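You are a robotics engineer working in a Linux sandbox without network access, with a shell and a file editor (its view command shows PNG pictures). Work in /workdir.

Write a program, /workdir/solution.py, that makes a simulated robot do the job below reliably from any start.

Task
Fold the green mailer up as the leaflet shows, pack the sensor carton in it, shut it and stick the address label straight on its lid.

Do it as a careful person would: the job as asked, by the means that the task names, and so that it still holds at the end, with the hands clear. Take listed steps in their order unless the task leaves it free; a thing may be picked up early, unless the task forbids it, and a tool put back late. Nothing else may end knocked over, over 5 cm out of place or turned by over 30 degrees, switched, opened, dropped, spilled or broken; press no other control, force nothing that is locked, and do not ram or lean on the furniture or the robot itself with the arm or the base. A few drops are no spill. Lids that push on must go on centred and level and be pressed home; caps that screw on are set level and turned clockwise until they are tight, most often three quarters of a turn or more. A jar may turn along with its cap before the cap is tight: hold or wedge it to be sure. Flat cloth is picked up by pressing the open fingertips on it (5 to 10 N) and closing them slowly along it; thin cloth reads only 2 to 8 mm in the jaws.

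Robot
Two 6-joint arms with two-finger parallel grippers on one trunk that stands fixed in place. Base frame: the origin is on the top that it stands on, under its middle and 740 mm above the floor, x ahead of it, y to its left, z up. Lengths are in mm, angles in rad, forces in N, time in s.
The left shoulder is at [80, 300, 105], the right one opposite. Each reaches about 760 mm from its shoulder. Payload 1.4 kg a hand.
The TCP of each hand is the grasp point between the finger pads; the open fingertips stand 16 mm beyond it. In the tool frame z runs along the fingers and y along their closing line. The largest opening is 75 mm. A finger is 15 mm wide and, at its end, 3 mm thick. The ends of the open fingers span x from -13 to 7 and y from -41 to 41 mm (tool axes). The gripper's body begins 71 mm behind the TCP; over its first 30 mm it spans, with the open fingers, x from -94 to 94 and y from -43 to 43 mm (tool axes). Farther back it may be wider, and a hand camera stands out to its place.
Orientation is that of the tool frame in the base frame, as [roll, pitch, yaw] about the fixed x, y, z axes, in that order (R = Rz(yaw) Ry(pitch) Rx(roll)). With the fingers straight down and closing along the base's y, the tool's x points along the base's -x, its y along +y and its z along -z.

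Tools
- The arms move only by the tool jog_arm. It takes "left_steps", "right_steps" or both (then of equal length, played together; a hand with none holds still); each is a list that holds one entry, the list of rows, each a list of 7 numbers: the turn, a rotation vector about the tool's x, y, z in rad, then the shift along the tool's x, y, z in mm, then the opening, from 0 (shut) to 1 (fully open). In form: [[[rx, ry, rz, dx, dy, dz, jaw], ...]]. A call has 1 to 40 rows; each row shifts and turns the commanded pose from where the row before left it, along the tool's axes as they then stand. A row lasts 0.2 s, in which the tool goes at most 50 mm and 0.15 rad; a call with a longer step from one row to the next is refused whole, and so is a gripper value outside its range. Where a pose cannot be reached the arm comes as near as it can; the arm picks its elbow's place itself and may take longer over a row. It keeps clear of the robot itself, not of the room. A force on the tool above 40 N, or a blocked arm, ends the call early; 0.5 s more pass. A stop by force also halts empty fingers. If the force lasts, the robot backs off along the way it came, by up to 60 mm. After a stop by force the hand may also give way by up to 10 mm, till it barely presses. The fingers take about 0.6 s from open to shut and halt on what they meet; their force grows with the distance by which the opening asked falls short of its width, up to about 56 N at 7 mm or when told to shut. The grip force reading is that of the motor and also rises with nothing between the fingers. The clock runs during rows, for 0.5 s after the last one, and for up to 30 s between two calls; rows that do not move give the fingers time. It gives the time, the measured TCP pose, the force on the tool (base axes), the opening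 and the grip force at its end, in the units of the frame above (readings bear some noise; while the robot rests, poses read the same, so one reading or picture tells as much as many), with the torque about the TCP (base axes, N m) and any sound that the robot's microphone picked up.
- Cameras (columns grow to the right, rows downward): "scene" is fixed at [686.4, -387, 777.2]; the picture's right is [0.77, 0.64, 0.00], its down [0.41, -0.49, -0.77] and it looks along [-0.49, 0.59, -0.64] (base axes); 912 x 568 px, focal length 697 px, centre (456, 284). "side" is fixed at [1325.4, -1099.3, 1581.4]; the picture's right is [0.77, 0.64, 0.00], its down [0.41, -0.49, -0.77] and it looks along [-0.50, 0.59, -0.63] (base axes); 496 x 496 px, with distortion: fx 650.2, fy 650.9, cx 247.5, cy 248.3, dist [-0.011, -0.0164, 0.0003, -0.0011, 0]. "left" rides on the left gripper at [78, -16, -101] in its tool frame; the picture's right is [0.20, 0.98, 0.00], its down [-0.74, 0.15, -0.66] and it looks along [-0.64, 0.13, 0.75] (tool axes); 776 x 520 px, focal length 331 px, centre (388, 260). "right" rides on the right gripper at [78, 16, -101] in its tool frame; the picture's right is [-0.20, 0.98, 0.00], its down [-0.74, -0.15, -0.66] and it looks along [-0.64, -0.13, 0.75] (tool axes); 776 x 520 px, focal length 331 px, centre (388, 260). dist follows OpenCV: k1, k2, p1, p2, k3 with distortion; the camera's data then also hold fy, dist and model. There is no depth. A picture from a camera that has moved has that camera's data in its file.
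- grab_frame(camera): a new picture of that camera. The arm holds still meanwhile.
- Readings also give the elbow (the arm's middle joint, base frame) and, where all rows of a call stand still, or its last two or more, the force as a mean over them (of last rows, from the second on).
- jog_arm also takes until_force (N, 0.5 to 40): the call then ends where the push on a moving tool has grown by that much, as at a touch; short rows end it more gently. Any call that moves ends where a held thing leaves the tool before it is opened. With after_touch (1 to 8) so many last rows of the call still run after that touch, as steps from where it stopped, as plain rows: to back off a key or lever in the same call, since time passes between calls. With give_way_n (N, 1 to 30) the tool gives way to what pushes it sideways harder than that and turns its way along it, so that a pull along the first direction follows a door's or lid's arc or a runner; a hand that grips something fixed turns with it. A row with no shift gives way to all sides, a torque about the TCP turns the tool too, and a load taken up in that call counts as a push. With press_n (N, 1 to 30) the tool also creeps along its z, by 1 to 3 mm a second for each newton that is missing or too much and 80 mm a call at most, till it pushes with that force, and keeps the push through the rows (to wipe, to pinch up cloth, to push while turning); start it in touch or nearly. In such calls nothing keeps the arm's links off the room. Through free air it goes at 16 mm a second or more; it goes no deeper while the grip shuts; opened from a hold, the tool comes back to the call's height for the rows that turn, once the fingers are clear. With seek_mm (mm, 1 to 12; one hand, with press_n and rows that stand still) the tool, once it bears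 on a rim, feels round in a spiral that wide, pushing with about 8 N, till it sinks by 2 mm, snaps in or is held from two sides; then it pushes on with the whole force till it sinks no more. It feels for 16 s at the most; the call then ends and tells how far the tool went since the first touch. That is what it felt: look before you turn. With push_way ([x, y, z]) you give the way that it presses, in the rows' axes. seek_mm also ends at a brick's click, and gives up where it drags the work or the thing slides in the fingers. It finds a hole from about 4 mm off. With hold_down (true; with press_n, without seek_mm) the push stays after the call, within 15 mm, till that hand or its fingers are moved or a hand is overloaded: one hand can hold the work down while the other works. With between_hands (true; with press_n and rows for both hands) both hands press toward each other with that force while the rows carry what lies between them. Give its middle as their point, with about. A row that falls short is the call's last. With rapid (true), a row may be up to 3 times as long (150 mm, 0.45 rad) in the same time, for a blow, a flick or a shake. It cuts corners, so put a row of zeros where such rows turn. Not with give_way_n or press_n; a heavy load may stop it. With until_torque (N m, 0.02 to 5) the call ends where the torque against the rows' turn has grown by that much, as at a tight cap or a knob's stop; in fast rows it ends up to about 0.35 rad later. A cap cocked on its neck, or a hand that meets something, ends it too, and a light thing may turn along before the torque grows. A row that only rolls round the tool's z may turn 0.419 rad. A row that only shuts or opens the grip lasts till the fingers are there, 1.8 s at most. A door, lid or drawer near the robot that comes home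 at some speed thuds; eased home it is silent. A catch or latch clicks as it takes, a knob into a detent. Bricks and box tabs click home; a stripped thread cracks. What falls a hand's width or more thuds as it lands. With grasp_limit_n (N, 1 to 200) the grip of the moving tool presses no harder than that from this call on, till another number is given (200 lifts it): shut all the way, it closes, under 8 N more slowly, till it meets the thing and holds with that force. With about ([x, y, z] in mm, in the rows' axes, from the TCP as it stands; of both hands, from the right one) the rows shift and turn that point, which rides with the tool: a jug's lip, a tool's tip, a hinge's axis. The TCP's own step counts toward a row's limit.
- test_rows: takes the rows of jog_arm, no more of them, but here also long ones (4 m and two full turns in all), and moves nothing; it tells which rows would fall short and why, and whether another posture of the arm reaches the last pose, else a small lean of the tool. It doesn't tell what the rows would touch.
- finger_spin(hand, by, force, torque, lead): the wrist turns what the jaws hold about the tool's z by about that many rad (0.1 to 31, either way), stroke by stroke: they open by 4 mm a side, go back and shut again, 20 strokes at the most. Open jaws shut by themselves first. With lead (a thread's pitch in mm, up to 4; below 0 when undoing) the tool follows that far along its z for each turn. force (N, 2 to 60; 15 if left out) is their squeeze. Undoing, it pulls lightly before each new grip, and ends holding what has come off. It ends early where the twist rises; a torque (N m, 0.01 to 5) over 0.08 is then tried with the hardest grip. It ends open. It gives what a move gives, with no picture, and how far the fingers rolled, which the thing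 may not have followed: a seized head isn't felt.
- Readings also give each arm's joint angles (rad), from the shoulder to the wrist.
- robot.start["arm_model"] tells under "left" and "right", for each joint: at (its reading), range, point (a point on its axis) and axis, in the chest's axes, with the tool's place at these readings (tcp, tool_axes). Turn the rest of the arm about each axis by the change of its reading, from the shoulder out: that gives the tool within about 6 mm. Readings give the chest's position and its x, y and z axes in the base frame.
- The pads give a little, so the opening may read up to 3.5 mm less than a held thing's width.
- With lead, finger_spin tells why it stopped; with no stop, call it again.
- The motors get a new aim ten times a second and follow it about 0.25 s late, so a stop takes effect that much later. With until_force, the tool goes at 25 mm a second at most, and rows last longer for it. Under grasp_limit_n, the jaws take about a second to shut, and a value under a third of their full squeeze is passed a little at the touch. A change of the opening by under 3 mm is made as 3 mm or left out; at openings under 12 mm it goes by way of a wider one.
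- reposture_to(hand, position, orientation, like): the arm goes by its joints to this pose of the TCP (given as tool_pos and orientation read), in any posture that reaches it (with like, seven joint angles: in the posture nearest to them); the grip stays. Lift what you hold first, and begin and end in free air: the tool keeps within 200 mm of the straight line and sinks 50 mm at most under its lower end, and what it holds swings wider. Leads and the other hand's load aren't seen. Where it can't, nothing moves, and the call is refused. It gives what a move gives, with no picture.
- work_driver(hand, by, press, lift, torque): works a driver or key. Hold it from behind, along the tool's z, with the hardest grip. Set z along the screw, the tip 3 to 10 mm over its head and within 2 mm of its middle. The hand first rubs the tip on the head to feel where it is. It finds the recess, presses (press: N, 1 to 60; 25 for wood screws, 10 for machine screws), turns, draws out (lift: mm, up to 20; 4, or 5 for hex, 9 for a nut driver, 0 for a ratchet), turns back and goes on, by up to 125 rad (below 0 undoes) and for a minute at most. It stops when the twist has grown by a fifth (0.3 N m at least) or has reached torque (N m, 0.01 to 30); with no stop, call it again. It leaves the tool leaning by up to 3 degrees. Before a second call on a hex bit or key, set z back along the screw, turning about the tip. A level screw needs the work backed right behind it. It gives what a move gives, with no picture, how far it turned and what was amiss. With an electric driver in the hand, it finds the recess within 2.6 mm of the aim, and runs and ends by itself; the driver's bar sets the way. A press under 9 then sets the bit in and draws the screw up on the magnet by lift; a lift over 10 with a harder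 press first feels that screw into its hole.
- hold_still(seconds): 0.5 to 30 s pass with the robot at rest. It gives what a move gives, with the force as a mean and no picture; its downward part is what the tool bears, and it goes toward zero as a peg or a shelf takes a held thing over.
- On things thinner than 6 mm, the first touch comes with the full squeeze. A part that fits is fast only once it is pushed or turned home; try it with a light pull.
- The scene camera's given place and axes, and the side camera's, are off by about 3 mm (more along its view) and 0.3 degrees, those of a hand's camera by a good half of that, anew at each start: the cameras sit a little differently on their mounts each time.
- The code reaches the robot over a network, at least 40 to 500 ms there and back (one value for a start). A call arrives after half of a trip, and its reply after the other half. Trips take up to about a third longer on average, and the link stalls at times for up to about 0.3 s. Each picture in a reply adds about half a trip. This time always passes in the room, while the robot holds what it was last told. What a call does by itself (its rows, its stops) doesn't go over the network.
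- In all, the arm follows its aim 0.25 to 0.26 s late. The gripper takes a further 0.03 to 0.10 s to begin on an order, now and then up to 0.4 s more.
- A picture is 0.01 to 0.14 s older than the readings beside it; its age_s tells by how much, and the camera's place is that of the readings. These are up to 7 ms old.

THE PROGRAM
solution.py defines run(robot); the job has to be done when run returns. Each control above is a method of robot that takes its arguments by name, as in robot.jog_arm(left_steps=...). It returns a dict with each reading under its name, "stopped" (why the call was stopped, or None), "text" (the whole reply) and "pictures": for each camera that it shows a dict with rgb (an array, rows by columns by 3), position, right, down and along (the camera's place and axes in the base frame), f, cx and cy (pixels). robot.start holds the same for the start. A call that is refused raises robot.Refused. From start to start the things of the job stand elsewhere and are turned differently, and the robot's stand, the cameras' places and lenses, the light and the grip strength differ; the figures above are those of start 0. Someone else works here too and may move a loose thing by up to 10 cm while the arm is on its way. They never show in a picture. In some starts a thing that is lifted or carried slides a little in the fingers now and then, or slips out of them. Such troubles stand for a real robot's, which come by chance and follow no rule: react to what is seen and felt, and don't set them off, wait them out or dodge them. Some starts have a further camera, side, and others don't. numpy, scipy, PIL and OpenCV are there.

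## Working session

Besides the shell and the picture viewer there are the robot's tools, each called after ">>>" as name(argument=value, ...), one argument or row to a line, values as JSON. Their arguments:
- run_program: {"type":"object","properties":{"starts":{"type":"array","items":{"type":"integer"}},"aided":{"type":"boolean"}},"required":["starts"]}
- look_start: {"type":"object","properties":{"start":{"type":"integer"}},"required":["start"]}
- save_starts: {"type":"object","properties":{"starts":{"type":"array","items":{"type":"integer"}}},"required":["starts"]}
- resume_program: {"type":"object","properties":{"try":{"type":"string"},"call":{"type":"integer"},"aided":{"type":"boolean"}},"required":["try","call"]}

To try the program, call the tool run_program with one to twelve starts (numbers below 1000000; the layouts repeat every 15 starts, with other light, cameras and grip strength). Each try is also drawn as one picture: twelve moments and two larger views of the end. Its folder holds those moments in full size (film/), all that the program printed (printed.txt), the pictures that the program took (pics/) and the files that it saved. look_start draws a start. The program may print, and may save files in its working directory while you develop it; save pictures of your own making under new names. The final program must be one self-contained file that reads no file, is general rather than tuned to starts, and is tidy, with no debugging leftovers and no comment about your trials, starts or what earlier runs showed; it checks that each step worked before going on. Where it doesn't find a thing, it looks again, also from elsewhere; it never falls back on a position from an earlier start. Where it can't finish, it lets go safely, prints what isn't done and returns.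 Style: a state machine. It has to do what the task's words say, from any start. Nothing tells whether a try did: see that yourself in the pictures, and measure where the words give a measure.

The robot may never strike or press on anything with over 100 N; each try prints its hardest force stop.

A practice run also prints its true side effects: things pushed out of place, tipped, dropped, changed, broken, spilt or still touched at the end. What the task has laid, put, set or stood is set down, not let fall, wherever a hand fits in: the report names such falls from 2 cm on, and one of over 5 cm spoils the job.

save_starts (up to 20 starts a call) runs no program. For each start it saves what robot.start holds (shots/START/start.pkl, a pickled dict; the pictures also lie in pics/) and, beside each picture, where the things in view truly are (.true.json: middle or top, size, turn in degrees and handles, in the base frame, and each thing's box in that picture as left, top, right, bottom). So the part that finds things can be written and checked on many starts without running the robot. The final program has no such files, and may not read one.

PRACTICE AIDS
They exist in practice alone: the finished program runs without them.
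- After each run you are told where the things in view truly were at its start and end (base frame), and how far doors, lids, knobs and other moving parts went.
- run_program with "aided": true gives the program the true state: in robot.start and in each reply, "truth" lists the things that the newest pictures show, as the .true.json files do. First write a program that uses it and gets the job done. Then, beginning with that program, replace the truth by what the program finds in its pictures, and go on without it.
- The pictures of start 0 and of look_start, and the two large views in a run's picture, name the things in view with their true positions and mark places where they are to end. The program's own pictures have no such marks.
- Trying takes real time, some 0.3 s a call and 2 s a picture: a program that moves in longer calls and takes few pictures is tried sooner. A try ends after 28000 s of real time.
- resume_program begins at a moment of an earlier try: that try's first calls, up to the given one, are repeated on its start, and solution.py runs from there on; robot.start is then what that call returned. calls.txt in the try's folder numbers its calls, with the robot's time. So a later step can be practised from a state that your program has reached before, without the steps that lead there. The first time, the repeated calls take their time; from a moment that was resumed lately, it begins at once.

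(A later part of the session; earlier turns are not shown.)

```bash
cd /workdir; cat src/d_fold.py
```

```text
from c_motion import *
from contextlib import suppress
from itertools import islice, product
from functools import lru_cache, partial


# ---------------------------------------------------------------- working the card

LID_BACK = 8  # degrees by which the lid is kept leaning back
GRIP = 48    # N
EAR_STAGES = (-25, 0, 35, 70, 105, 145)
LOCKED = {"outer": 90, "top": 80, "inner": 100, "front ear": 90, "back ear": 90}
SPRUNG = {"outer": 51, "top": 50, "inner": 40}
KEEPS = 0.6  # share of a fold that stays after it has been held for some seconds


@lru_cache(maxsize=500)
def frames_at(x, y, yaw, *angles):
    return panel_frames(frame((x, y, 0), rot(Z, yaw)), dict(zip(CREASES, angles)))


class Folder(Cell):
    """Ways to lift, grip, drag and fold the mailer's panels."""

    def posed(self, folds=(), place=None):
        """The panels' frames with some creases, or the mailer's place, changed."""
        folds = dict(folds)
        return frames_at(*(self.tracker["base"] if place is None else place),
                         *(folds.get(name, self.tracker.angle(name)) for name in CREASES))

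    def expect(self, folds=(), sigma=6.0, shift=3.0, place=None):
        """Tell the tracker what a move should have done."""
        for name, angle in dict(folds).items():
            self.tracker.reset(name, angle, sigma)
        if place is not None:
            self.tracker["base"][:] = place
        self.tracker.loosen("base", [shift, shift, shift / 2])

    def look(self, *cameras):
        matches = [self.tracker.update(self.view(camera), 3) for camera in cameras]
        return {name: sum(match[name] for match in matches) for name in PANELS}

    def calibrate(self, hand, count):
        """Look at the mailer from several sides, so that the tracker learns the arm's errors."""
        random, obstacles = np.random.default_rng(0), Obstacles(self, hand, other=self.where(opposite(hand)))
        eye, gaze = vec(78, -16 if hand == LEFT else 16, -101), vec(-0.64, 0.13 if hand == LEFT else -0.13, 0.75)
        poses, used = [], [self.joints(hand)]
        for _ in range(1500):
            first, tilt, second = random.random(3) * (360, 50, 360)
            R = rot(Z, first) @ rot(Y, 180 + tilt) @ rot(Z, second)
            target = apply(self.tracker.base(), random.uniform((-60, -50, 0), (30, 50, 0)))
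            pose = placed(target - R @ gaze * random.uniform(190, 290), R, eye)
            if (R @ gaze)[2] < -0.55 and len(poses) < 40:
                q = self.arms[hand].solve(pose)
                if self.arms[hand].margin(q) > 0.15 and obstacles.room(q, 0) > 35:
                    poses.append((pose, q))
        for index in range(count if poses else 0):
            gaps = [min(np.linalg.norm((q - old) * (1, 1, 1, 1, 1, 0.6)) for old in used) for _, q in poses]
            pose, q = poses[np.argmax(gaps) if index else np.argmin(gaps)]
            used.append(q)
            self.travel(hand, pose)
            self.look(hand)

    def arrive(self, hand, steps):
        first = next(iter(steps))
        self.travel(hand, first.pose, first.gap)
        self.look(hand)

    def approach(self, what, steps_of, options):
        """Choose a plan for one hand, go to its first step and look from there."""
        try:
            for self.berth in BERTHS:
                hand, details = self.choose(what, steps_of, options)
                self.park(opposite(hand))
                with suppress(Crowded):
                    self.arrive(hand, steps_of(*details))
                    if self.passes(hand, self.aims(hand, steps_of(*details))):
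                        self.trace(what, hand, details)
                        return hand, details
            raise Failed("found no room between the arms to " + what)
        finally:
            self.berth = BERTHS[0]

    # While one hand works, the other presses the mailer's base onto the table.

    def press_steps(self, spot, heading, pitch, roll, force=18):
        base = self.tracker.base()
        R, point = base[:3, :3] @ aimed(heading, pitch, roll), apply(base, (*spot, CARD + 3 * cos(pitch)))
        down = placed(point, R, TIP)
        return [Step(frame(20 * Z - R[:, 2] * 25) @ down), Step(frame(4 * Z) @ down),
                *[Step(frame(-2 * Z) @ down, force=-2 * Z)] * 3, Step(down, force=-force * Z)]

    def press(self, hand, meanwhile):
        """Hold the base down, clear of the mailer as it will stand `meanwhile`."""
        side = 1 if hand == LEFT else -1

        def steps_of(*hold):
            above, *_, down = self.press_steps(*hold)
            return [above] + [Step(down.pose, frames=frames, touch=["base"]) for frames in meanwhile]

        options = [((turn - pitch) / 10 - u / 5, hand, ((u, -side * 40), side * (90 + turn), pitch, roll))
                   for u, turn, pitch, roll in product((5, 25), (-30, 0, 20, 40), (45, 60, 75), (0, 90, -90, 180))]
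        _, hold = self.approach("hold the base down", steps_of, options)
        self.move(hand, self.press_steps(*hold)[:-1], 10)
        self.hold_down(hand, 17, 0)
        self.trace("holds", hand)
        self.expect(shift=2)

    def unpress(self, hand):
        pose = self.pose(hand)
        self.move(hand, [Step(pose), Step(frame(20 * Z - pose[:3, 2] * 25) @ pose)], 12)

    def slide(self, shift):
        """Draw the flat blank along the table under a fingertip."""
        def steps_of(*hold):
            steps, pull = self.press_steps((-35, 0), *hold, 7), 4 * unit(shift) - 8 * Z
            return steps + [Step(frame(shift * t) @ steps[-1].pose, force=pull) for t in (0, 0.65, 1.3)]

        options = [(pitch / 10, hand, (heading, pitch, roll))
                   for hand, heading, pitch, roll in product(HANDS, (0, 90, -90), (90, 70, 50), (0, 180))]
        hand, details = self.approach("slide the blank", steps_of, options)
        self.move(hand, steps_of(*details), 10)
        self.trace("slid", hand)
        self.unpress(hand)
        self.expect(shift=5 + 0.25 * np.linalg.norm(shift), place=self.tracker["base"] + 0.9 * shift)
        self.look("scene", hand)

    # The front wall is first lifted where it juts over the table's edge: one fingertip presses behind
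    # its crease, the other takes its cut edge, and the hand swings about the first.

    def pinch_steps(self, across, swing, flip):
        panel, frames = PANELS["front"], self.posed()
        outward, axis = (frames["base"][:3, :3] @ v for v in (panel.outward, panel.axis))
        R = attitude(-Z, flip * axis)
        side = np.sign(R[:, 1] @ outward)
        edge = apply(frames["front"], (HALF_DEPTH + WALL, across, CARD / 2))
        behind = min(22.0, 68 - WALL * cos(self.tracker.angle("front")))
        press = apply(frames["base"], (HALF_DEPTH - behind, across, CARD))
        dip = min(0.0, edge[2] - 13.5)

        def step(height, gap, force, turned):
            inner = TIP - side * (gap / 2 + 1.5) * Y
            pose = placed(press - outward * 1.5 + height * Z, rot(axis, turned) @ R, inner)
            return Step(pose, gap, -force * Z, inner, axis * 3 * (turned - dip), frames, ["front"])

        return [step(40 + edge[2], 75, 0, dip), step(5, 75, 0, dip), step(-2, 75, 2, dip), step(0, 75, 18, dip)] + [
            step(0, 67 - 12 * t * t, 18 + 4 * t, dip + (swing - dip) * t) for t in np.linspace(0, 1, 8)] + [
            step(45, 75, 0, swing)]

    def overhang(self, across):
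        return apply(self.tracker.base(), (HALF_DEPTH + WALL, across, 0))[0] - self.table_edge

    def pinch_up(self, places):
        options = [(swing / 2, hand, (across, swing, flip))
                   for swing, hand, across, flip in product((45, 38, 31, 24), HANDS, places, SIDES)]
        hand, details = self.approach("lift the front wall", self.pinch_steps, options)
        steps = self.pinch_steps(*details)
        for step in steps[4:-1]:
            step.gap = 0
        self.move(hand, steps[:2], 20)
        self.trim(hand, steps[1], np.eye(3)[:2], 1)
        self.move(hand, steps[2:3] * 3 + steps[3:4], 6)
        self.trace("pressed", hand)
        self.move(hand, steps[4:5] * 3, 20, grasp_limit_n=9)
        self.trace("pinched", hand)
        self.move(hand, steps[5:-1], 10, turn=0.06)
        self.trace("swung", hand)
        self.wait(4)
        self.move(hand, [Step(steps[-2].pose, 75)], 20)
        self.move(hand, steps[-1:], 20)
        rest = self.tracker.angle("front")
        self.expect({"front": max(rest, 0.5 * rest + 0.8 * details[1])}, 10, 6)
        self.look("scene", hand)

    # A raised panel is gripped by its faces; the fingers may come steeper than it stands.

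    def grip_step(self, name, grip, frames, gap=0.0, back=0.0, **load):
        spot, lean, flip = grip
        panel = PANELS[name]
        along, closing = panel.axis * sin(lean) - panel.outward * cos(lean), flip * Z
        R = np.array([cross(closing, along), closing, along]).T
        pose = frames[name] @ placed(vec(*spot, CARD / 2) + panel.outward * back, R, TIP)
        return Step(pose, gap, frames=frames, touch=[name], **load)

    def grip_depth(self, name, grip):
        return PANELS[name].length - PANELS[name].outward @ (vec(*grip[0], 0) - PANELS[name].crease)

    def scoop_steps(self, name, grip, steep):
        """From clear of the panel's edge to open fingers that have bent it up toward the angle `steep`."""
        rest, depth = self.tracker.angle(name), self.grip_depth(name, grip)
        edge = vec(*grip[0], 0) + PANELS[name].outward * depth
        final = self.posed({name: steep})
        for angle, slack, back in [(rest, 14, depth + 12), (rest, 14, 0)] + [
                (rest + (steep - rest) * t, 6 + 4 * t, 0) for t in (0.25, 0.5, 0.75, 1)]:
            frames = self.posed({name: angle})
            gap = max(13.0, depth * np.tan(np.radians(steep - angle)) + CARD / cos(steep - angle) + slack)
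            step = self.grip_step(name, grip, final, gap, back)
            shift = apply(frames[name], edge) - apply(final[name], edge)
            step.pose[:3, 3] += shift + final[name][:3, 2] * (gap - CARD - slack) / 2
            step.frames = frames
            yield step

    def scoop(self, hand, name, grip, steep):
        steps = list(self.scoop_steps(name, grip, steep))
        self.move(hand, steps[:2], 12)
        self.trace("around", hand)
        if steep - self.tracker.angle(name) > 5:
            self.move(hand, steps[2:], 5)
        self.set_gap(hand, 0, grasp_limit_n=GRIP)
        self.trace("gripped", hand)
        if not 1 < self.gap(hand) < 6:
            self.move(hand, steps[1::-1], 12)
            self.expect({name: self.tracker.angle(name)}, 10, 12)
            raise Failed("the fingers missed a panel")
        self.expect({name: steep}, 3, 4)

    def let_go(self, hand, name, grip):
        self.draw_off(hand, 24, (self.grip_depth(name, grip) + 16) / cos(grip[1]))

    def drag_way(self, goal):
        """Places that lead the mailer to the goal, turning it clockwise, clear of the other things."""
        start = self.tracker["base"].copy()
        outline = apply(inv(self.tracker.base()), np.vstack([apply(T, PANELS[name].cloud[::4])
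                                                             for name, T in self.posed({"front": 90}).items()]))
        things = cKDTree(np.vstack([*self.things.values(), BALL * 55])[:, :2])
        turn = goal[2] - start[2]
        count = int(max(abs(turn) / 14, np.linalg.norm(goal[:2] - start[:2]) / 30)) + 1
        way = [start]
        for left in range(count, 0, -1):
            plain = way[-1] + (goal - way[-1]) / left
            turned = (outline @ rot(Z, plain[2]).T)[:, :2]

            def cost(place):
                room = things.query(turned + place[:2], distance_upper_bound=60)[0].min()
                return (np.linalg.norm(place - plain) + 4 * max(0, 30 - room)
                        + 4 * max(0, place[0] + turned[:, 0].mean() - self.table_edge + 35))

            way.append(min(plain + cuboid(range(-30, 31, 10), range(-30, 31, 10), [0]), key=cost)
                       if left > 1 else goal)
        return way

    def front_grips(self, depth):
        return [((HALF_DEPTH + WALL - depth, v), lean, flip)
                for v, lean, flip in product((0, -30, 30, -55, 55), range(-40, 41, 10), SIDES)]

    def drag(self, goal):
        """Grip the front wall and take the mailer toward the goal, as far as one grip allows."""
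        way, rest = self.drag_way(goal), self.tracker.angle("front")
        upright = max(rest, 88)
        stages = [self.posed({"front": upright}, place) for place in way]
        settled = max(rest, 0.52 * upright)

        def leaving(grip, end):
            for back in (0, 0, 38):
                step = self.grip_step("front", grip, stages[end], 24 + 0.6 * (upright - settled), back)
                step.pose[:3, 3] -= stages[end]["front"][:3, 2] * (step.gap - 20) / 2
                yield step

        def steps_of(grip, steep, end):
            yield from islice(self.scoop_steps("front", grip, steep), 2)
            yield from leaving(grip, end)
            yield from (self.grip_step("front", grip, frames) for frames in stages[end::-2])

        options = [(3 * end - extra / 8, hand, (grip, rest + extra, end)) for end, extra, hand, grip
                   in product(range(len(way) - 1, 0, -2), (0, 20, 34, 47), HANDS, self.front_grips(22))
                   if rest + extra <= max(rest, 85)]
        hand, (grip, steep, end) = self.approach("drag the mailer", steps_of, options)
        self.scoop(hand, "front", grip, steep)
        raising = [self.posed({"front": angle}) for angle in np.linspace(steep, upright, 4)[1:]]
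        self.move(hand, [self.grip_step("front", grip, frames, force=-Z) for frames in raising + stages[1:end + 1]], 16)
        self.trim(hand, self.grip_step("front", grip, stages[end]), np.eye(3)[:2], 1)
        self.trace("dragged %d of %d" % (end, len(way) - 1), hand)
        self.move(hand, list(leaving(grip, end)))
        self.expect({"front": settled}, 6, 8, way[end])
        self.look("scene", hand)

    def take(self, hand, place):
        """Grip the front wall, bring the mailer to a place and hold it down there."""
        rest, side = self.tracker.angle("front"), 1 if hand == RIGHT else -1
        start = self.tracker["base"].copy()
        stages = [self.posed({"front": 89}, start + (place - start) * t) for t in np.linspace(0, 1, 5)]

        def steps_of(grip):
            return [*islice(self.scoop_steps("front", grip, rest), 2),
                    *(self.grip_step("front", grip, frames) for frames in stages[::2])]

        options = [(lean + v / 2, hand, (((HALF_DEPTH + WALL - 17, side * v), side * lean, -side),))
                   for lean, v in product((30, 37, 44), (38, 46))]
        self.release()
        _, (grip,) = self.approach("take the mailer", steps_of, options)
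        self.scoop(hand, "front", grip, rest)
        self.move(hand, [self.grip_step("front", grip, frames, force=-Z) for frames in stages], 16)
        self.trim(hand, self.grip_step("front", grip, stages[-1]), np.eye(3)[:2], 1)
        self.hold_down(hand, 16, 24)
        self.expect({"front": 89}, 3, 6, place)
        self.trace("holds", hand)
        self.look("scene")

    def carry_to(self, place):
        """Slide the mailer to a place with the hand that holds it, and let go."""
        (hand, (unloaded, gap)), before = self.holding.popitem(), self.tracker.base()
        self.expect(shift=5, place=place)
        self.play({hand: [(unloaded, 0), (self.tracker.base() @ inv(before) @ unloaded, 0)]}, 12)
        self.draw_off(hand, gap, 45)
        self.look("scene", hand)

    def fold_front(self, top):
        rest = self.tracker.angle("front")
        settled = max(rest, KEEPS * top)

        def sweep(grip, angles):
            return [self.grip_step("front", grip, self.posed({"front": angle}), force=-4 * Z) for angle in angles]

        def steps_of(grip, steep):
            yield from islice(self.scoop_steps("front", grip, steep), 2)
            yield from sweep(grip, (100, top))

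        options = [(-extra / 8, hand, (grip, rest + extra))
                   for extra, hand, grip in product((0, 12, 24), HANDS, self.front_grips(28))]
        hand, (grip, steep) = self.approach("fold the front wall", steps_of, options)
        self.scoop(hand, "front", grip, steep)
        self.move(hand, sweep(grip, np.linspace(steep, top, 8)[1:]))
        self.trace("over", hand)
        self.wait(9)
        self.move(hand, sweep(grip, np.linspace(top, settled, 6)[1:]))
        self.expect({"front": settled}, 4, 6)
        self.let_go(hand, "front", grip)
        self.look("scene", hand)

    # The back wall is folded by a wing of the lid: up to plumb while the other hand holds the base,
    # then over it while the hand itself pushes the crease onto the table.

    def back_step(self, wing, grip, back, bend, push=0.0, moment=0.0):
        """`push` (N) is downward, `moment` (N mm) is the one that the back wall's crease resists with."""
        frames = self.posed({"back": back, "lid": -LID_BACK * min(1, back / 60), wing: bend})
        forward = (moment / WALL + push * cos(back)) / max(sin(back), 0.5)
        step = self.grip_step(wing, grip, frames, force=forward * frames["base"][:3, 0] - push * Z)
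        step.point = apply(inv(step.pose), apply(frames["lid"], (-115, wing[1] * 30, 0)))
        step.touch += ["lid"]
        return step

    def wing_grips(self, leans):
        return [(hand, ("wing", s), ((-180, s * 103), lean * s, flip))
                for (hand, s), lean, flip in product(((LEFT, -1), (RIGHT, 1)), leans, SIDES)]

    def raise_back(self, top):
        rest = self.tracker.angle("back")

        def raising(wing, grip, bend, last, count):
            return [self.back_step(wing, grip, rest + (top - rest) * t, bend + (last - bend) * t)
                    for t in np.linspace(0, 1, count)]

        def steps_of(wing, grip, bend, last):
            return [*islice(self.scoop_steps(wing, grip, bend), 2), *raising(wing, grip, bend, last, 4),
                    self.back_step(wing, grip, KEEPS * top, last)]

        options = [(-(bend + last) / 4, hand, (wing, grip, bend, last)) for (hand, wing, grip), bend, last
                   in product(self.wing_grips((-30, -15, 0, 15, 30)), (15, 25, 35, 45), (0, 15, 30)) if last <= bend]
        hand, (wing, grip, bend, last) = self.approach_held(
            "raise the back wall", steps_of, options, lambda s: [(10, 0), (10, -45 * s), (30, -45 * s)])
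        self.scoop(hand, wing, grip, bend)
        self.move(hand, raising(wing, grip, bend, last, 10)[1:])
        self.trace("up", hand)
        self.wait(6)
        self.move(hand, [self.back_step(wing, grip, back, last) for back in np.linspace(top, KEEPS * top, 5)[1:]])
        self.expect({"back": KEEPS * top, "lid": 0, wing: last}, 6, 3)
        self.let_go(hand, wing, grip)
        self.expect({wing: max(0, 0.5 * bend - 8)}, 6, 1)
        self.look("scene", hand)

    def fold_back(self, top, seconds):
        """The other hand holds the mailer until the wall is plumb."""
        rest, (holder,) = self.tracker.angle("back"), self.holding
        hand, plumb = opposite(holder), min(top, 85)

        def steps_of(wing, grip, bend, last):
            return [*islice(self.scoop_steps(wing, grip, bend), 2), self.back_step(wing, grip, plumb, bend),
                    self.back_step(wing, grip, top, last)]

        options = [(-(bend - last) / 4, hand, (wing, grip, bend + self.tracker.angle(wing), last))
                   for (by, wing, grip), bend, last
                   in product(self.wing_grips((-60, -45, -30, -15, 15, 30, 45, 60)), (0, 12, 24), (0, -12)) if by == hand]
        holding, self.holding = self.holding, {} if top > 100 else self.holding
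        try:
            _, (wing, grip, bend, last) = self.choose("fold the back wall", steps_of, options)
        finally:
            self.holding = holding
        self.arrive(hand, steps_of(wing, grip, bend, last))
        self.scoop(hand, wing, grip, bend)

        def swing(start, end, push, moments):
            self.move(hand, [self.back_step(wing, grip, back, np.interp(back, (plumb, 150), (bend, last)),
                                            push, moment) for back, moment in np.linspace((start, moments[0]), (end, moments[1]), 7)[1:]])

        swing(rest, plumb, 0, (80, 180))
        self.trace("plumb", hand)
        if top > 100:
            self.move(hand, [self.back_step(wing, grip, plumb, bend, 12, 180)])
            self.expect({"back": plumb, "lid": -LID_BACK, wing: bend}, 6, 2)
            self.release()
            self.park(holder)
            self.trace("alone", hand)
            swing(plumb, top, 12, (200, 330))
            self.trace("over", hand)
            self.wait(seconds)
            swing(top, 92, 10, (250, 40))
        self.move(hand, [self.back_step(wing, grip, 92, 0, 0, 80)])
        self.trim(hand, self.back_step(wing, grip, 92, 0))
        self.trace("returned", hand)
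        self.expect({"back": 85, "lid": 0, wing: 0}, 6, 6)
        self.let_go(hand, wing, grip)
        self.look("scene", hand)

    # An ear is swept round by the shut fingers.

    def touching(self, name, spot, R, frames):
        """The pose at which the shut fingers just touch the outside of a panel, their tip by `spot`."""
        pose = placed(apply(frames[name], (*spot, 0)), R, TIP)
        fingers = np.vstack([part.cloud for part in self.arms[LEFT].hand_parts(0)[:2]])
        local = apply(inv(frames[name]) @ pose, fingers)
        depth = local[PANELS[name].depth_inside(local[:, :2]) > -2, 2].max()
        return frame(-frames[name][:3, 2] * depth) @ pose

    def ear_steps(self, name, top, aims, height, count=5):
        """`aims` are the fingers' heading (from straight inward to the back), pitch and roll at EAR_STAGES."""
        panel, rest = PANELS[name], self.tracker.angle(name)
        side, spot = name[1], (np.sign(panel.corners[0, 0]) * (HALF_DEPTH + height), name[1] * 127)
        steps = []
        for angle in [rest - 25, *np.linspace(rest, top, count)]:
            heading, pitch, roll = (np.interp(angle, EAR_STAGES, values) for values in aims)
            R = self.tracker.base()[:3, :3] @ aimed(-side * (90 + heading), pitch, side * roll)
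            frames = self.posed({name: angle})
            push = max(0, panel.stiffness * min(angle - rest, 0.42 * angle + 7) / 38)
            steps.append(Step(self.touching(name, spot, R, frames), force=push * frames[name][:3, 2],
                              frames=self.posed({name: max(angle, rest)}), touch=[name]))
        pose = steps[0].pose
        return [Step(frame(-pose[:3, 2] * 35) @ pose)] + steps

    def fold_ear(self, name, top):
        hand, rest = RIGHT if name[1] > 0 else LEFT, self.tracker.angle(name)
        if name[0] == "back ear":
            aims = [(vec(10, 35, 60, 78, 82, 92) + turn, vec(45, 38, 43, 44, 42, 36) + tilt,
                     vec(-60, -85, -120, -145, -158, -180) + roll)
                    for turn, tilt, roll in product((0, -10, -20), (0, -5, 6), (0, -12, 12))]
        else:
            aims = [np.outer(aim, np.ones(6)) for aim in product((10, -5, -20), (35, 50, 65), (0, 90, -90, 180))]
        options = [(-height / 2, hand, (top, aim, height)) for aim, height in product(aims, (14, 20, 26))]
        hand, details = self.approach("fold an ear", partial(self.ear_steps, name), options)
        steps = self.ear_steps(name, *details, 12)
        self.move(hand, steps, 12)
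        self.trace("swept", hand)
        self.trim(hand, steps[-1])
        self.trace("trimmed", hand)
        self.wait(7)
        self.expect({name: max(rest, 0.57 * top)}, 6, 2)
        self.tracker.loosen(name[0][:-4], 7 if name[0] == 'back ear' else 1)
        self.correction[hand][:] = 0
        self.move(hand, self.ear_steps(name, *details)[::-1], 15)
        self.look("scene", hand)

    # A side flap lies flat. Tipping the mailer onto it by the front wall starts its crease.

    def tipped(self, side, angle):
        base = self.tracker.base() @ turn_about(vec(0, side * HALF_WIDTH, 0), X, -side * angle)
        angles = {name: self.tracker.angle(name) for name in CREASES}
        return panel_frames(base, {**angles, "front": 88, ("outer", side): max(angle, angles["outer", side])})

    def tip_over(self, side, top):
        rest = self.tracker.angle("front")

        def tipping(grip, angles):
            for angle in angles:
                frames = self.tipped(side, angle)
                step = self.grip_step("front", grip, frames, force=-5 * Z * min(1, angle / 15))
                step.point = apply(inv(step.pose), apply(frames["outer", side], (50, side * 135, 0)))
                yield step

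        def steps_of(grip):
            return [*islice(self.scoop_steps("front", grip, rest), 2), *tipping(grip, (0, top / 2, top))]

        options = [(side * grip[0][1] / 8, hand, (grip,)) for hand, grip in product(HANDS, self.front_grips(26))]
        hand, (grip,) = self.approach("tip the mailer", steps_of, options)
        self.scoop(hand, "front", grip, rest)
        self.move(hand, list(tipping(grip, np.linspace(0, top, 7))))
        self.trace("tipped", hand)
        self.wait(5)
        self.move(hand, list(tipping(grip, np.linspace(top, 0, 7))))
        self.trace("down", hand)
        self.expect({"front": 85, ("outer", side): 0.5 * top}, 7, 8)
        self.let_go(hand, "front", grip)
        self.look("scene", hand)

    # The side is rolled up by the open hand: the upper fingertip leads the inner wall up, over and down
    # into the mailer, the lower one comes to bear on the outer wall, and shutting clicks the tabs home.

    def roll_step(self, side, hold, outer, curl, reach, pitch, gap, push):
        """The upper fingertip is on the inner wall, `reach` from its crease, and pushes it with `push` N."""
        along, first, last, flip = hold
        lean = np.interp(outer + curl, (45, 125), (first, last))
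        frames = self.posed({("outer", side): outer, ("top", side): curl, ("inner", side): curl, "lid": -LID_BACK})
        fingers = vec(0, -side * cos(pitch), -sin(pitch)) * cos(lean) - X * sin(lean)
        closing = flip * vec(0, -side * sin(pitch), cos(pitch))
        R = self.tracker.base()[:3, :3] @ np.array([cross(closing, fingers), closing, fingers]).T
        upper = TIP + flip * Y * (gap / 2 + np.interp(curl, (20, 60), (3, 0)))
        wall = frames["inner", side]
        pose = placed(apply(wall, (along, side * (153 + reach), -7 * sin(lean))), R, upper)
        touch = [(name, side) for name in ("outer", "top", "inner")]
        return Step(pose, gap, push * wall[:3, 2], upper, frames=frames, touch=touch)

    def roll_steps(self, side, hold, low):
        rest = self.tracker.angle(("outer", side))
        stages = [(rest, 0, 42, low, 14, 0), (max(rest, 45), 3, 40, low, 20, 1.5), (68, 8, 38, low, 45, 2),
                  (90, 14, 37, low + 4, 66, 3), (90, 30, 36, 48, 66, 4), (90, 45, 36, 58, 56, 4),
                  (90, 60, 34, 70, 42, 3), (90, 72, 33, 82, 30, 1.5), (90, 82, 34, 90, 26, 0)]
        steps = [self.roll_step(side, hold, *stage) for stage in stages]
        under = frame(-9 * Z) @ steps[0].pose
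        away = frame(self.tracker.base()[:3, 1] * side * 34) @ under
        return [Step(away, 14), Step(under, 14, touch=steps[0].touch)] + steps

    def roll_side(self, side):
        hand = RIGHT if side > 0 else LEFT
        options = [(-abs(last - first) / 8 - low / 6, hand, ((along, first, last, flip), low))
                   for (along, last), first, flip, low
                   in product(((27, 13), (22, 20), (17, 28)), (-10, 0, 10, 20), SIDES, (25, 35, 45))]
        hand, details = self.approach("roll up a side", partial(self.roll_steps, side), options)
        steps = self.roll_steps(side, *details)
        self.move(hand, steps, 8)
        self.trim(hand, steps[-1])
        self.trace("rolled", hand)
        self.set_gap(hand, 0, grasp_limit_n=200)
        self.trace("shut", hand)
        clicks, unloaded = self.readings["text"].count("click"), self.aim[hand]
        self.set_gap(hand, 0, grasp_limit_n=16)
        for _ in range(5):
            if clicks < 2 and apply(self.pose(hand), TIP)[2] > 7:
                self.bear(hand, -8 * Z)
                self.trace("down", hand)
                clicks += self.readings["text"].count("click")
        self.play({hand: [(frame((self.pose(hand) - unloaded)[2, 3] * Z) @ unloaded, 0)]}, 8)
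        self.draw_off(hand, 24, 75)
        self.expect({(name, side): angle for name, angle in (LOCKED if clicks else SPRUNG).items()}, 3, 3)
        self.look("scene", hand)
        return clicks
```

```bash
cd /workdir; cat src/e_pack.py src/f_label.py; cat dev/h.py dev/dj.py dev/exp.py dev/tf.py
```

```text
from d_fold import *


# ---------------------------------------------------------------- packing and shutting

CARTON = vec(115, 56, 32)
STOP = 27     # degrees: the lid, when a half-bent wing stands on its side wall
FOLDED = 150  # degrees: the tuck flap, pinched onto the lid
LEAN = 45     # degrees between the fingers and the wing that they lead down
WINGS = {RIGHT: ("wing", 1), LEFT: ("wing", -1)}


class Packer(Folder):
    """Ways to pack the carton and to shut the lid over it."""

    def carton_steps(self, carton, lean, flip, turn, tilt, shift):
        """The carton goes in tilted, so that the hand keeps off the open lid."""
        hold = placed((0, 0, 19), attitude(vec(sin(lean), 0, -cos(lean)), flip * X), TIP)
        goal = self.tracker.base() @ frame((shift, 0, CARD + CARTON[1] / 2 * sin(tilt)), rot(Y, tilt) @ rot(Z, turn))
        start, end = carton @ hold, goal @ hold
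        lifted, over = frame(78 * Z) @ start, frame(goal[:3, 2] * 74) @ end
        touch = ["carton", "base"]
        return [Step(frame(55 * Z) @ start, 75), Step(start, 75, touch=touch),
                *(Step(blend(lifted, over, t), CARTON[1], touch=touch) for t in np.linspace(0, 1, 6)),
                Step(end, CARTON[1] + 5, frames=self.posed({"lid": -LID_BACK}), touch=touch)]

    def pack(self, carton):
        options = [(-abs(lean) / 10 - tilt / 4, hand, (lean, flip, turn, tilt, shift))
                   for hand, lean, flip, turn, tilt, shift
                   in product(HANDS, (0, 15, -15), SIDES, (90, -90), (6, 10, 14), (-8, -4, 0, 4))]
        hand, details = self.approach("pack the carton", partial(self.carton_steps, carton), options)
        steps = self.carton_steps(carton, *details)
        self.move(hand, steps[:1])
        self.trim(hand, steps[0])
        self.move(hand, steps[1:2], 12)
        self.set_gap(hand, 0, grasp_limit_n=20)
        self.trace("gripped", hand)
        for step in steps[2:]:
            step.gap = 0
        self.move(hand, steps[2:-1], 20)
        self.trace("over", hand)
        self.view(hand)
        self.move(hand, steps[-1:], 10)
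        self.trace("down", hand)
        self.draw_off(hand, CARTON[1] + 6, 70)
        del self.things["carton"]
        self.expect(shift=4)
        self.look("scene", hand)

    # The flaps of the lid spring back too far to enter by themselves. The first hand bends its wing far over,
    # so that it stays nearly square. The second leans the lid on its own half-bent wing while the first folds
    # the tuck flap onto the lid; then it bends that wing square, and both lead the lid down.

    def wing_step(self, hand, lean, folds, place=None, gap=0.0, back=0.0, push=0.0):
        wing, frames = WINGS[hand], self.posed(folds, place)
        step = self.grip_step(wing, ((-188, wing[1] * 108), wing[1] * lean, wing[1]), frames, gap, force=-push * Z)
        step.pose = step.pose @ frame(-back * Z)
        step.point = apply(inv(step.pose), apply(frames["lid"], (-188, wing[1] * 77, 0)))
        return step

    def wing_stages(self, first, lean, turn):
        """Steps for both hands; the mailer is swung aside while the first wing is bent farthest."""
        second, side, start = opposite(first), WINGS[first][1], self.tracker["base"].copy()
        rests, goal = [self.tracker.angle(WINGS[hand]) for hand in (first, second)], self.station(-25 * side)

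        def stage(angles, moved=0.0, swung=0.0, gap=0.0, back=0.0):
            folds = {"lid": 0, "tuck": -8, WINGS[first]: angles[0], WINGS[second]: angles[1]}
            place = start + (goal - start) * moved + side * swung * turn * Z
            return paired({hand: self.wing_step(hand, leaning, folds, place, gap, back)
                           for hand, leaning in ((first, lean), (second, LEAN))})

        return [stage(rests, 0, 0, 24, 40), stage(rests, 0, 0, 24), stage(rests),
                *(stage((max(angle, rests[0]), 0), moved, swung) for angle, moved, swung
                  in ((30, 0.2, 0), (60, 0.5, 0.1), (86, 0.8, 0.4), (112, 1, 0.7), (135, 1, 1))),
                *(stage(angles, 1, swung) for angles, swung
                  in (((112, 15), 0.7), ((88, 50), 0.3), ((78, 86), 0), ((78, 66), 0), ((78, 48), 0)))]

    def station(self, y):
        """A place of the mailer at the table's edge, its front toward the robot."""
        return vec(max(self.table_edge - 62, min(300, self.table_edge - 45)), y, -180)

    def together(self, stages, pace, **options):
        if not self.play({hand: self.aims(hand, [stage[hand] for stage in stages]) for hand in HANDS}, pace, **options):
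            raise Failed("the hands were stopped at the lid")
        self.trace("together", LEFT); self.trace("", RIGHT)

    def crease_wings(self, first):
        """Ends with the second hand still gripping its wing."""
        options = [(-turn / 5, None, (first, 30, turn)) for turn in (14, 24)]
        _, details = self.choose("crease the wings", self.wing_stages, options)
        self.trace("wings", None, details)
        for hand in HANDS:
            self.arrive(hand, [self.wing_stages(*details)[0][hand]])
        stages = self.wing_stages(*details)
        self.together(stages[:2], 12)
        self.together(stages[2:3], 12, grasp_limit_n=GRIP)
        self.together(stages[3:8], 12)
        self.view("scene")
        self.wait(5)
        self.together(stages[8:11], 12)
        self.wait(3)
        self.together(stages[11:], 12)
        self.draw_off(first, 20, 45)
        self.expect({"lid": 0, "tuck": 0, WINGS[first]: 78, WINGS[opposite(first)]: 48}, 5, 5,
                    self.station(-25 * WINGS[first][1]))

    def lean_lid(self, hand):
        self.move(hand, [self.wing_step(hand, LEAN, {"lid": lid, WINGS[hand]: 47}, push=8)
                         for lid in (0, 10, 20, STOP + 2)], 8)
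        self.trace("leans", hand)
        self.expect({"lid": STOP}, 3, 4)
        self.holding[hand] = self.aim[hand], 20
        self.look("scene", opposite(hand))

    def straddle(self, aim, folds, reach, gap, push=0.0, down=0.0, tilt=None):
        """One fingertip is on the tuck flap, `reach` from its crease, and pushes it; the other is over the lid."""
        side, across, lean, flip = aim
        frames, slope = self.posed(folds), folds["lid"] + folds["tuck"]
        tilt = max(0, slope - folds["tuck"] / 2 - 92) if tilt is None else tilt
        R = self.tracker.base()[:3, :3] @ rot(Y, tilt)
        along, closing = R @ vec(0, -side * sin(lean), -cos(lean)), R @ (flip * X)
        front = TIP + flip * Y * (gap / 2 + np.interp(slope - tilt, (60, 120), (3, 0)))
        point = apply(frames["tuck"], (-225 - reach, side * across, 0)) + R @ Z * 6 * sin(lean)
        return Step(placed(point, np.array([cross(closing, along), closing, along]).T, front), gap,
                    push * frames["tuck"][:3, 2] - down * Z, front, frames=frames, touch=["lid", "tuck"])

    def pushing_tuck(self, aim, angle, push=0.0):
        return self.straddle(aim, {"lid": self.tracker.angle("lid"), "tuck": angle},
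                             np.interp(angle, (0, 90), (41, 37)), np.interp(angle, (70, 105), (56, 50)), push)

    def pinching_tuck(self, aim, folds, down):
        return self.straddle(aim, folds, 35, 70 * cos(folds["tuck"] / 2) + 4, down=down)

    def tuck_steps(self, *aim):
        rest, lid = self.tracker.angle("tuck"), self.tracker.angle("lid")
        steps = [self.pushing_tuck(aim, angle) for angle in (rest - 30, *np.linspace(rest, 105, 4))]
        steps[0].frames = self.posed()
        return steps + [self.pinching_tuck(aim, {"lid": lid, "tuck": angle}, 2) for angle in (125, FOLDED)]

    def fold_tuck(self, hand):
        """The fingertip follows the flap round, pushing the harder the less it gives; then the fingers pinch it."""
        side = WINGS[hand][1]
        options = [(lean + across, hand, (side, across, lean, side)) for across, lean in product((25, 32), (43, 47))]
        _, aim = self.approach("fold the tuck flap", self.tuck_steps, options)
        steps = self.tuck_steps(*aim)
        self.trim(hand, steps[0])
        crease = frame((225, 0, -CARD / 2)) @ inv(self.posed()["lid"])
        angle, push = self.tracker.angle("tuck"), 2.0
        for _ in range(24):
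            step = self.pushing_tuck(aim, angle + 12, push)
            self.move(hand, [step], 8, grasp_limit_n=GRIP)
            along, _, out = apply(crease @ self.pose(hand), step.point)
            gained = np.degrees(np.arctan2(out, -along)) + 5 - angle
            angle += max(0, gained)
            push = np.clip(push + (11 - gained) / 8, 1, 12)
            self.trace("tuck %.0f r %.0f f %.1f" % (angle, np.hypot(along, out), push), hand)
            if angle > 102:
                break
        else:
            raise Failed("the tuck flap did not give")
        steps[-2].force = step.force / 2
        self.move(hand, steps[-2:], 8)
        self.trace("pinched", hand)
        self.expect({"tuck": FOLDED}, 6, 2)
        return aim

    def lowering_stages(self, first, aim):
        second = opposite(first)

        def stage(lid, wing, down, push=0.0, gap=0.0, back=0.0):
            folds = {"lid": lid, "tuck": FOLDED, WINGS[second]: wing}
            return paired({first: self.pinching_tuck(aim, folds, down),
                           second: self.wing_step(second, LEAN, folds, None, gap, back, push)})

        return [stage(STOP, 47, 2, 2), stage(STOP, 62, 2, 1), stage(STOP, 78, 2, 1), stage(STOP, 93, 2, 1), stage(29, 93, 3, 1),
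                stage(31, 91, 5, 2), stage(37, 90, 5, 2), *(stage(37, 90, 5, 0, 16, back) for back in (0, 0, 0, 50))]

    def shutting_steps(self, aim):
        """The flap is let out behind the front wall, and the fingertip on the lid presses it home."""
        steps = [self.pinching_tuck(aim, {"lid": lid, "tuck": tuck}, 4)
                 for lid, tuck in ((48, FOLDED), (58, 145), (66, 135), (70, 125))]
        flip, last = aim[3], steps[-1]
        spot = apply(inv(last.frames["lid"]) @ last.pose, TIP - flip * Y * last.gap / 2) * (1, 1, 0)
        for lid, gap, tilt, down in ((73, 54, 28, 4), (80, 62, 20, 5), (91, 66, 15, 8)):
            step = self.straddle(aim, {"lid": lid, "tuck": 180 - lid}, 0, gap, down=down, tilt=tilt)
            step.point = TIP - flip * Y * gap / 2
            step.pose = placed(apply(step.frames["lid"], spot) + 6 * sin(aim[2]) * Z, step.pose[:3, :3], step.point)
            steps.append(step)
        return steps + [Step(frame(45 * Z) @ steps[-1].pose, 66, frames=steps[-1].frames)]

    def shut_lid(self, first, aim):
        stages = self.lowering_stages(first, aim)
        del self.holding[opposite(first)]
        for i in range(7):
            self.together(stages[i:i + 1], 8)
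        self.view("scene")
        self.together(stages[7:], 10)
        for step in self.shutting_steps(aim)[:-1]:
            self.move(first, [step], 8)
            self.trace("shut", first); self.view("scene")
        self.wait(8)
        self.move(first, self.shutting_steps(aim)[-1:], 8)
        self.trace("off", first)
        self.expect({"lid": 88, "tuck": 92, **{wing: 89 for wing in WINGS.values()}}, 3, 5)
        self.look("scene", *HANDS)

    def closing_steps(self, heading, pitch, roll):
        R, lid = self.tracker.base()[:3, :3] @ aimed(180 + heading, pitch, roll), self.tracker.angle("lid")
        steps = []
        for angle, push in [(lid - 15, 0), *((angle, 6) for angle in np.linspace(lid, 92, 4))]:
            frames = self.posed({"lid": angle, "tuck": 90})
            steps.append(Step(self.touching("lid", (-205, 0), R, frames), force=-push * Z,
                              frames=self.posed({"lid": max(angle, lid)}), touch=["lid", "tuck"]))
        return steps

    def press_lid(self):
        options = [(pitch / 10 - heading / 10, hand, (WINGS[hand][1] * heading, pitch, WINGS[hand][1] * roll))
                   for hand, heading, pitch, roll in product(HANDS, (0, 30), (85, 70, 55), (180, 135, -135))]
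        hand, details = self.approach("press the lid home", self.closing_steps, options)
        steps = self.closing_steps(*details)
        self.move(hand, steps, 6)
        self.trace("down", hand)
        self.bear(hand, -10 * Z)
        self.trace("pressed", hand)
        self.wait(8)
        self.move(hand, [Step(frame(35 * Z) @ steps[-1].pose)], 8)
        self.trace("off", hand)
        self.expect({"lid": 88, "tuck": 92}, 3, 3)
        self.look("scene", hand)
from e_pack import *


# ---------------------------------------------------------------- the label
# Label frame: origin in its middle, x toward the end that juts over the feeder, z out of the printed face.

LABEL = vec(94, 62)
JUTS = 27      # mm of the label that are clear of the feeder
PINCH = 14     # mm from its end at which the fingertips take it
ON_LID = frame((1, 20, 60))


class Labeller(Packer):
    """Ways to take the label from its feeder and to stick it on the lid."""

    def pinching_label(self, label, hold, free, bend, rise, gap=0.0, back=0.0):
        """`free` mm of the label, up to the fingertips, rise from its plane; the fingers slope by `bend`."""
        lean, across = hold
        along = vec(-cos(lean), sin(lean), 0)
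        R = rot(Y, -bend) @ np.array([cross(Z, along), Z, along]).T
        point = vec(LABEL[0] / 2 - PINCH - free, across, 0) + free * vec(cos(rise), 0, sin(rise))
        return Step(label @ placed(point, R, TIP - Y * gap / 2 + back * Z), gap)

    def peeling_steps(self, label, hold, bend):
        slope = vec(cos(bend), 0, sin(bend))

        def under(rise, gap, slack=0.0, back=0.0):
            step = self.pinching_label(label, hold, 0, bend, 0, gap, back)
            end = (JUTS - 3) * vec(cos(rise) - 1, 0, sin(rise)) + PINCH * (X - slope) + slack * cross(Y, slope)
            step.pose = frame(label[:3, :3] @ end) @ step.pose
            return step

        return [under(0, 58, 9, 50), under(0, 58, 9), under(0, 48), under(bend / 3, 30), under(0.7 * bend, 16),
                under(0.7 * bend, 0), *(self.pinching_label(label, hold, free, bend, bend) for free in (40, 80, 130))]

    def laying_steps(self, hold, bend):
        goal = self.tracker.base() @ ON_LID
        steps = [self.pinching_label(frame(height * Z) @ goal, hold, free, bend, rise) for height, free, rise
                 in ((30, 80, bend), (6, 80, bend), (0, 80, bend), (0, 78, 0.7 * bend), (0, 70, 0.45 * bend),
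                     (0, 42, 0.42 * bend))]
        return steps + [self.pinching_label(goal, hold, 42, bend, 0.42 * bend, 14, back) for back in (0, 45)]

    def dabbing(self, spot, heading, pitch, roll, height, push=0.0, gap=0.0):
        goal = self.tracker.base() @ ON_LID
        point = apply(goal, (*spot, height + 3 * cos(pitch)))
        return Step(placed(point, goal[:3, :3] @ aimed(heading, pitch, roll), TIP), gap, -push * Z, touch=["lid"])
"""development harness: logging proxy, checkpoints, truth"""
import sys,os,pickle,glob,json,time
sys.path.insert(0,'/workdir/src')
from c_motion import *
np.set_printoptions(precision=1,suppress=True,linewidth=200)
TN={'front wall':'front','back wall':'back','lid':'lid','tuck flap':'tuck'}
for s_,w in ((1,'right'),(-1,'left')):
    TN.update({w+' front ear':('front ear',s_),w+' back ear':('back ear',s_),w+' outer wall':('outer',s_),w+' wall top':('top',s_),w+' inner wall':('inner',s_),w+' lid wing':('wing',s_)})
def ab(n): return n[:2].upper() if isinstance(n,str) else ''.join(w[0] for w in n[0].split())+'+-'[n[1]<0]
class Proxy:
    def __init__(s,robot,model=None,calls=0):
        s.robot=robot; s.start=dict(robot.start); s.calls=calls; s.log=[]; s.truth={}; s.Refused=getattr(robot,'Refused',Exception); s.r=s.start; s.dry=getattr(robot,'dry',False) is True; s.tag=''
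        if model: s.start['arm_model']=model
        s.note(s.start)
    def note(s,r):
        for t in r.get('truth') or []: s.truth[t['name'].replace('green mailer','').strip()]=t
    def __getattr__(s,n):
        def f(**a):
            r=getattr(s.robot,n)(**a); s.calls+=1; s.note(r)
            if n=='grab_frame': s.log.append(dict(tag=s.tag,cam=a['camera'],pic=r['pictures'][a['camera']],r={k:v for k,v in s.r.items() if k not in('pictures','text')},truth=list(s.truth.values()),call=s.calls))
            elif n!='test_rows':
                s.r=r; x=[l for l in r['text'].split('\n') if l and not l.startswith(('t:','left_','right_','chest','left joints','right joints'))]
                if x or r['stopped']: print('  TEXT',s.calls,r['stopped'],[l[:160] for l in x if l!=r['stopped']])
            return r
        return f
    def save(s):
        if not s.dry: pickle.dump(s.log,open('log.pkl','wb'))
    def angles(s): return {TN[n]:t['now'] for n,t in s.truth.items() if n in TN}
    def base(s): t=s.truth['']; return vec(t['centre'][0],t['centre'][1],(t['yaw']-90+180)%360-180)
    def done(s,n):
        A=s.angles(); ok=lambda k:A.get(('outer',k),0)>88 and A.get(('top',k),0)+A.get(('inner',k),0)>176
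        return (ok(1) and ok(-1)) if n in('front','back') else not isinstance(n,str) and n[0]!='wing' and ok(n[1])
    def ang(s,*tag):
        print(*tag,' '.join(f"{ab(n)}={a:.0f}" for n,a in s.angles().items() if abs(a)>1.5 and not s.done(n)),'|',s.base(),s.truth['']['tilt'],'c%d'%s.calls,flush=True)
def adopt(c):
    """put the truth into the tracker"""
    p=c.robot; t=c.tracker
    if p.dry and getattr(c,'adopted',0): return
    c.adopted=1; b=p.base(); d=b-t['base']; d[2]=(d[2]+180)%360-180
    if abs(d[2])>90: b[2]+=180; d[2]=(d[2]+360)%360-180
    if np.abs(d).max()>1.5: t.reset('base',b,[1,1,.6])
    for n,a in p.angles().items(): t.reset(n,a,1 if abs(a)>1 else .2)
def see(c,*cams,tag=''):
    c.robot.tag=tag
    for cam in cams:
        v=c.view(cam)
        if not c.robot.dry: m=sum(c.tracker.update(v,3).values()); c.robot.log[-1]['tracker']=(c.tracker.x.copy(),c.tracker.P.copy()); print('  see',cam[0],m,end='')
    print()
def checkpoint(c,name):
    p=c.robot
    if p.dry: return
    d={k:v for k,v in c.__dict__.items() if k not in('robot','readings','arms','tracker')}
    pickle.dump(dict(d=d,x=c.tracker.x,P=c.tracker.P,calls=p.calls,model=p.start['arm_model'],truth=p.truth,r={k:v for k,v in c.readings.items() if k!='pictures'}),open(f'ck_{name}.pkl','wb')); print('CHECKPOINT',name,p.calls)
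def begin(robot,ck=None,start=None,calls=0,cls=None):
    cls=cls or Cell
    if ck:
        k=pickle.load(open(glob.glob('/workdir/runs/%s*/ck_%s.pkl'%ck)[0],'rb'))
        if getattr(robot,'dry',0) is True: robot.load(k['r'],k['model'],k['d']['aim'])
        p=Proxy(robot,k['model'],k['calls']); p.truth={**k['truth'],**({} if p.dry else p.truth)}; p.start={**k['r'],**p.start}; p.r=p.start
        c=cls(p); c.__dict__.update(k['d']); c.tracker.x,c.tracker.P=k['x'],k['P']; return c,p
    p=Proxy(robot,pickle.load(open(f'/workdir/shots/{start%15}/start.pkl','rb'))['arm_model'] if start is not None else None,calls); return cls(p),p
def show(c,h,tag='',pt=TIP):
    T=inv(c.tracker.base())@c.pose(h); print(' ',tag,h[0],apply(T,pt),'z',T[:3,2].round(2).tolist(),'F',vec(*c.readings[h+'_contact_force']),'gap',c.gap(h),'grip',c.readings[h+'_gripper_force'])
from h import *
import d_fold,e_pack,f_label
def block(lo,hi,step=12):
    g=cuboid(*[np.linspace(a,b,int((b-a)/step)+2) for a,b in zip(lo,hi)])
    return g[(np.isclose(g,lo)|np.isclose(g,hi))[:,:2].any(1)|np.isclose(g[:,2],hi[2])]
class Dev:
    verbose=True; cheat=True
    def trace(s,tag,h=None,d=None):
        if d is not None: tag+=' '+''.join(str(d).replace('np.float64','').replace('array','').replace('.,',',').split())[:70]
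        if h: T=inv(s.tracker.base())@s.pose(h); print(f"  {tag} {h[0]} {apply(T,TIP)} F{vec(*s.readings[h+'_contact_force']).round()} gap {s.gap(h):.1f}/{s.readings[h+'_gripper_force']:.0f}",end=' ')
        else: print(' ',tag,end=' ')
        if s.robot.dry: print()
        else: s.robot.ang()
    def look(s,*cams):
        p=s.robot
        if p.dry: return {n:vec(30,30) for n in PANELS}
        k=len(p.log); before=(s.tracker.x.copy(),s.tracker.P.copy()); m=super().look(*cams); p.log[k]['before']=before
        if s.verbose:
            e={n:s.tracker.angle(n)-a for n,a in p.angles().items()}; d=s.tracker['base']-p.base(); d[2]=(d[2]+180)%360-180
            print('   look',k,''.join(c[0] for c in cams),sum(m.values()).astype(int),'err',d,*[f'{ab(n)}{x:+.0f}' for n,x in e.items() if abs(x)>1.8],*[f'[{ab(n)}={s.tracker.angle(n):.0f}]' for n in CREASES if n not in e and abs(s.tracker.angle(n))>2])
            if s.cheat and (np.abs(d).max()>7 or max(map(abs,e.values()))>6): print('   ADOPT'); s.tracker.x,s.tracker.P=before; adopt(s); d_fold.Folder.look(s,*cams)
        return m
    def aims(s,hand,steps):
        if s.robot.dry: steps=[Step(t.pose,t.gap) for t in steps]
        return super().aims(hand,steps)
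    def choose(s,what,steps_of,options):
        try: return super().choose(what,steps_of,options)
        except Failed:
            import prim; prim.explain(s,steps_of,options); raise
    def truth_things(s):
        t=s.robot.truth; a,b=t['sensor carton'],t['address label']
        s.things['carton']=apply(frame(vec(*a['centre'])*(1,1,0),rot(Z,a['yaw'])),block((-58,-28,0),(58,28,32)))
        s.things['dispenser']=apply(frame(vec(*b['centre'])*(1,1,0),rot(Z,b['yaw']-90)),block((-98,-57,0),(20,57,75)))
class J(Dev,f_label.Labeller): pass
from dj import *
from f_label import *
CK=('053_start1','near')
def lt(c,tag,h=LEFT):
    t=c.robot.truth['address label']; B=inv(frame((*c.robot.base()[:2],0),rot(Z,c.robot.base()[2]))); print('  L',tag,apply(B,t['centre']),t['yaw'],t['tilt'],t.get('foot_top_z'),'tip',apply(B@c.pose(h),TIP),vec(*c.readings[h+'_contact_force']).round(),c.gap(h),c.robot.base())
def go(c,p):
    b=p.truth['address label']; L=frame(b['centre'],rot(Z,b['yaw']-90)); hold=(30,0)
    st=c.peeling_steps(L,hold,60)
    c.move(LEFT,st[:1]); c.trim(LEFT,st[0]); c.view(LEFT); lt(c,'near')
    c.move(LEFT,st[1:2],10); c.trim(LEFT,st[1]); c.view(LEFT); lt(c,'under')
    c.move(LEFT,st[2:5],4); c.view(LEFT); lt(c,'scooped')
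    c.move(LEFT,st[5:6],4,grasp_limit_n=20); c.view(LEFT); lt(c,'shut')
    c.move(LEFT,st[6:],8); c.view(LEFT); c.view('scene'); lt(c,'peel')
    st=c.laying_steps(hold,40)
    c.travel(LEFT,frame(50*Z)@st[0].pose,0); c.move(LEFT,st[:1]); c.trim(LEFT,st[0]); c.view(LEFT); c.view('scene'); lt(c,'over'); checkpoint(c,'over')
    c.move(LEFT,st[1:2],6); c.trim(LEFT,st[1]); lt(c,'low')
    for s in st[2:6]:
        c.move(LEFT,[s],4); c.view('scene'); lt(c,'lay')
    c.view(LEFT)
    c.holding[LEFT]=(c.aim[LEFT],14)
    dab=partial(c.dabbing,(-12,6),-60,50,-135)
    c.travel(RIGHT,dab(40).pose); c.trim(RIGHT,dab(40)); c.view(RIGHT); c.move(RIGHT,[dab(4),dab(-2,2),dab(-2,2),dab(0,10)],8); c.view('scene'); lt(c,'pressed',RIGHT); checkpoint(c,'laid')
    del c.holding[LEFT]
    c.move(LEFT,[st[6]]*3); c.view(LEFT); c.view('scene'); lt(c,'open')
    for t in (.3,.6,1): c.move(LEFT,[Step(blend(st[6].pose,st[7].pose,t),14)],4); c.view(LEFT); lt(c,'back')
    c.view('scene'); c.view(RIGHT); checkpoint(c,'off')
def run(robot):
    c,p=begin(robot,ck=CK,cls=J)
    try: go(c,p)
    finally: p.save()
from tv import *
def tr(n,cam):
    T=json.load(open(glob.glob(f'/workdir/shots/{n}/pics/*{cam}*.true.json')[0])); T=T['things'] if isinstance(T,dict) else T
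    return {t['name']:t for t in T}
def d(p,t,off): return 'None' if p is None else (np.r_[p[:2]-t['centre'][:2],(p[2]-t['yaw']+off+90)%180-90].round(1).tolist(),round(p[2])) if t else ('??',p)
for n in map(int,sys.argv[1:]):
    st=pickle.load(open(f'/workdir/shots/{n}/start.pkl','rb')); t=Tracker({h:Arm(st,h) for h in HANDS}); v=View('scene',st['pictures']['scene'],st); t.locate(v); t.hide_robot(v); T=tr(n,'scene')
    t0=time.time(); c=find_carton([v]); t1=time.time(); l=find_label(v)
    print(n,'carton',d(c,T.get('sensor carton'),0),'%.1fs'%(t1-t0),'label',d(l,T.get('address label'),90),'%.1fs'%(time.time()-t1),flush=True)
```

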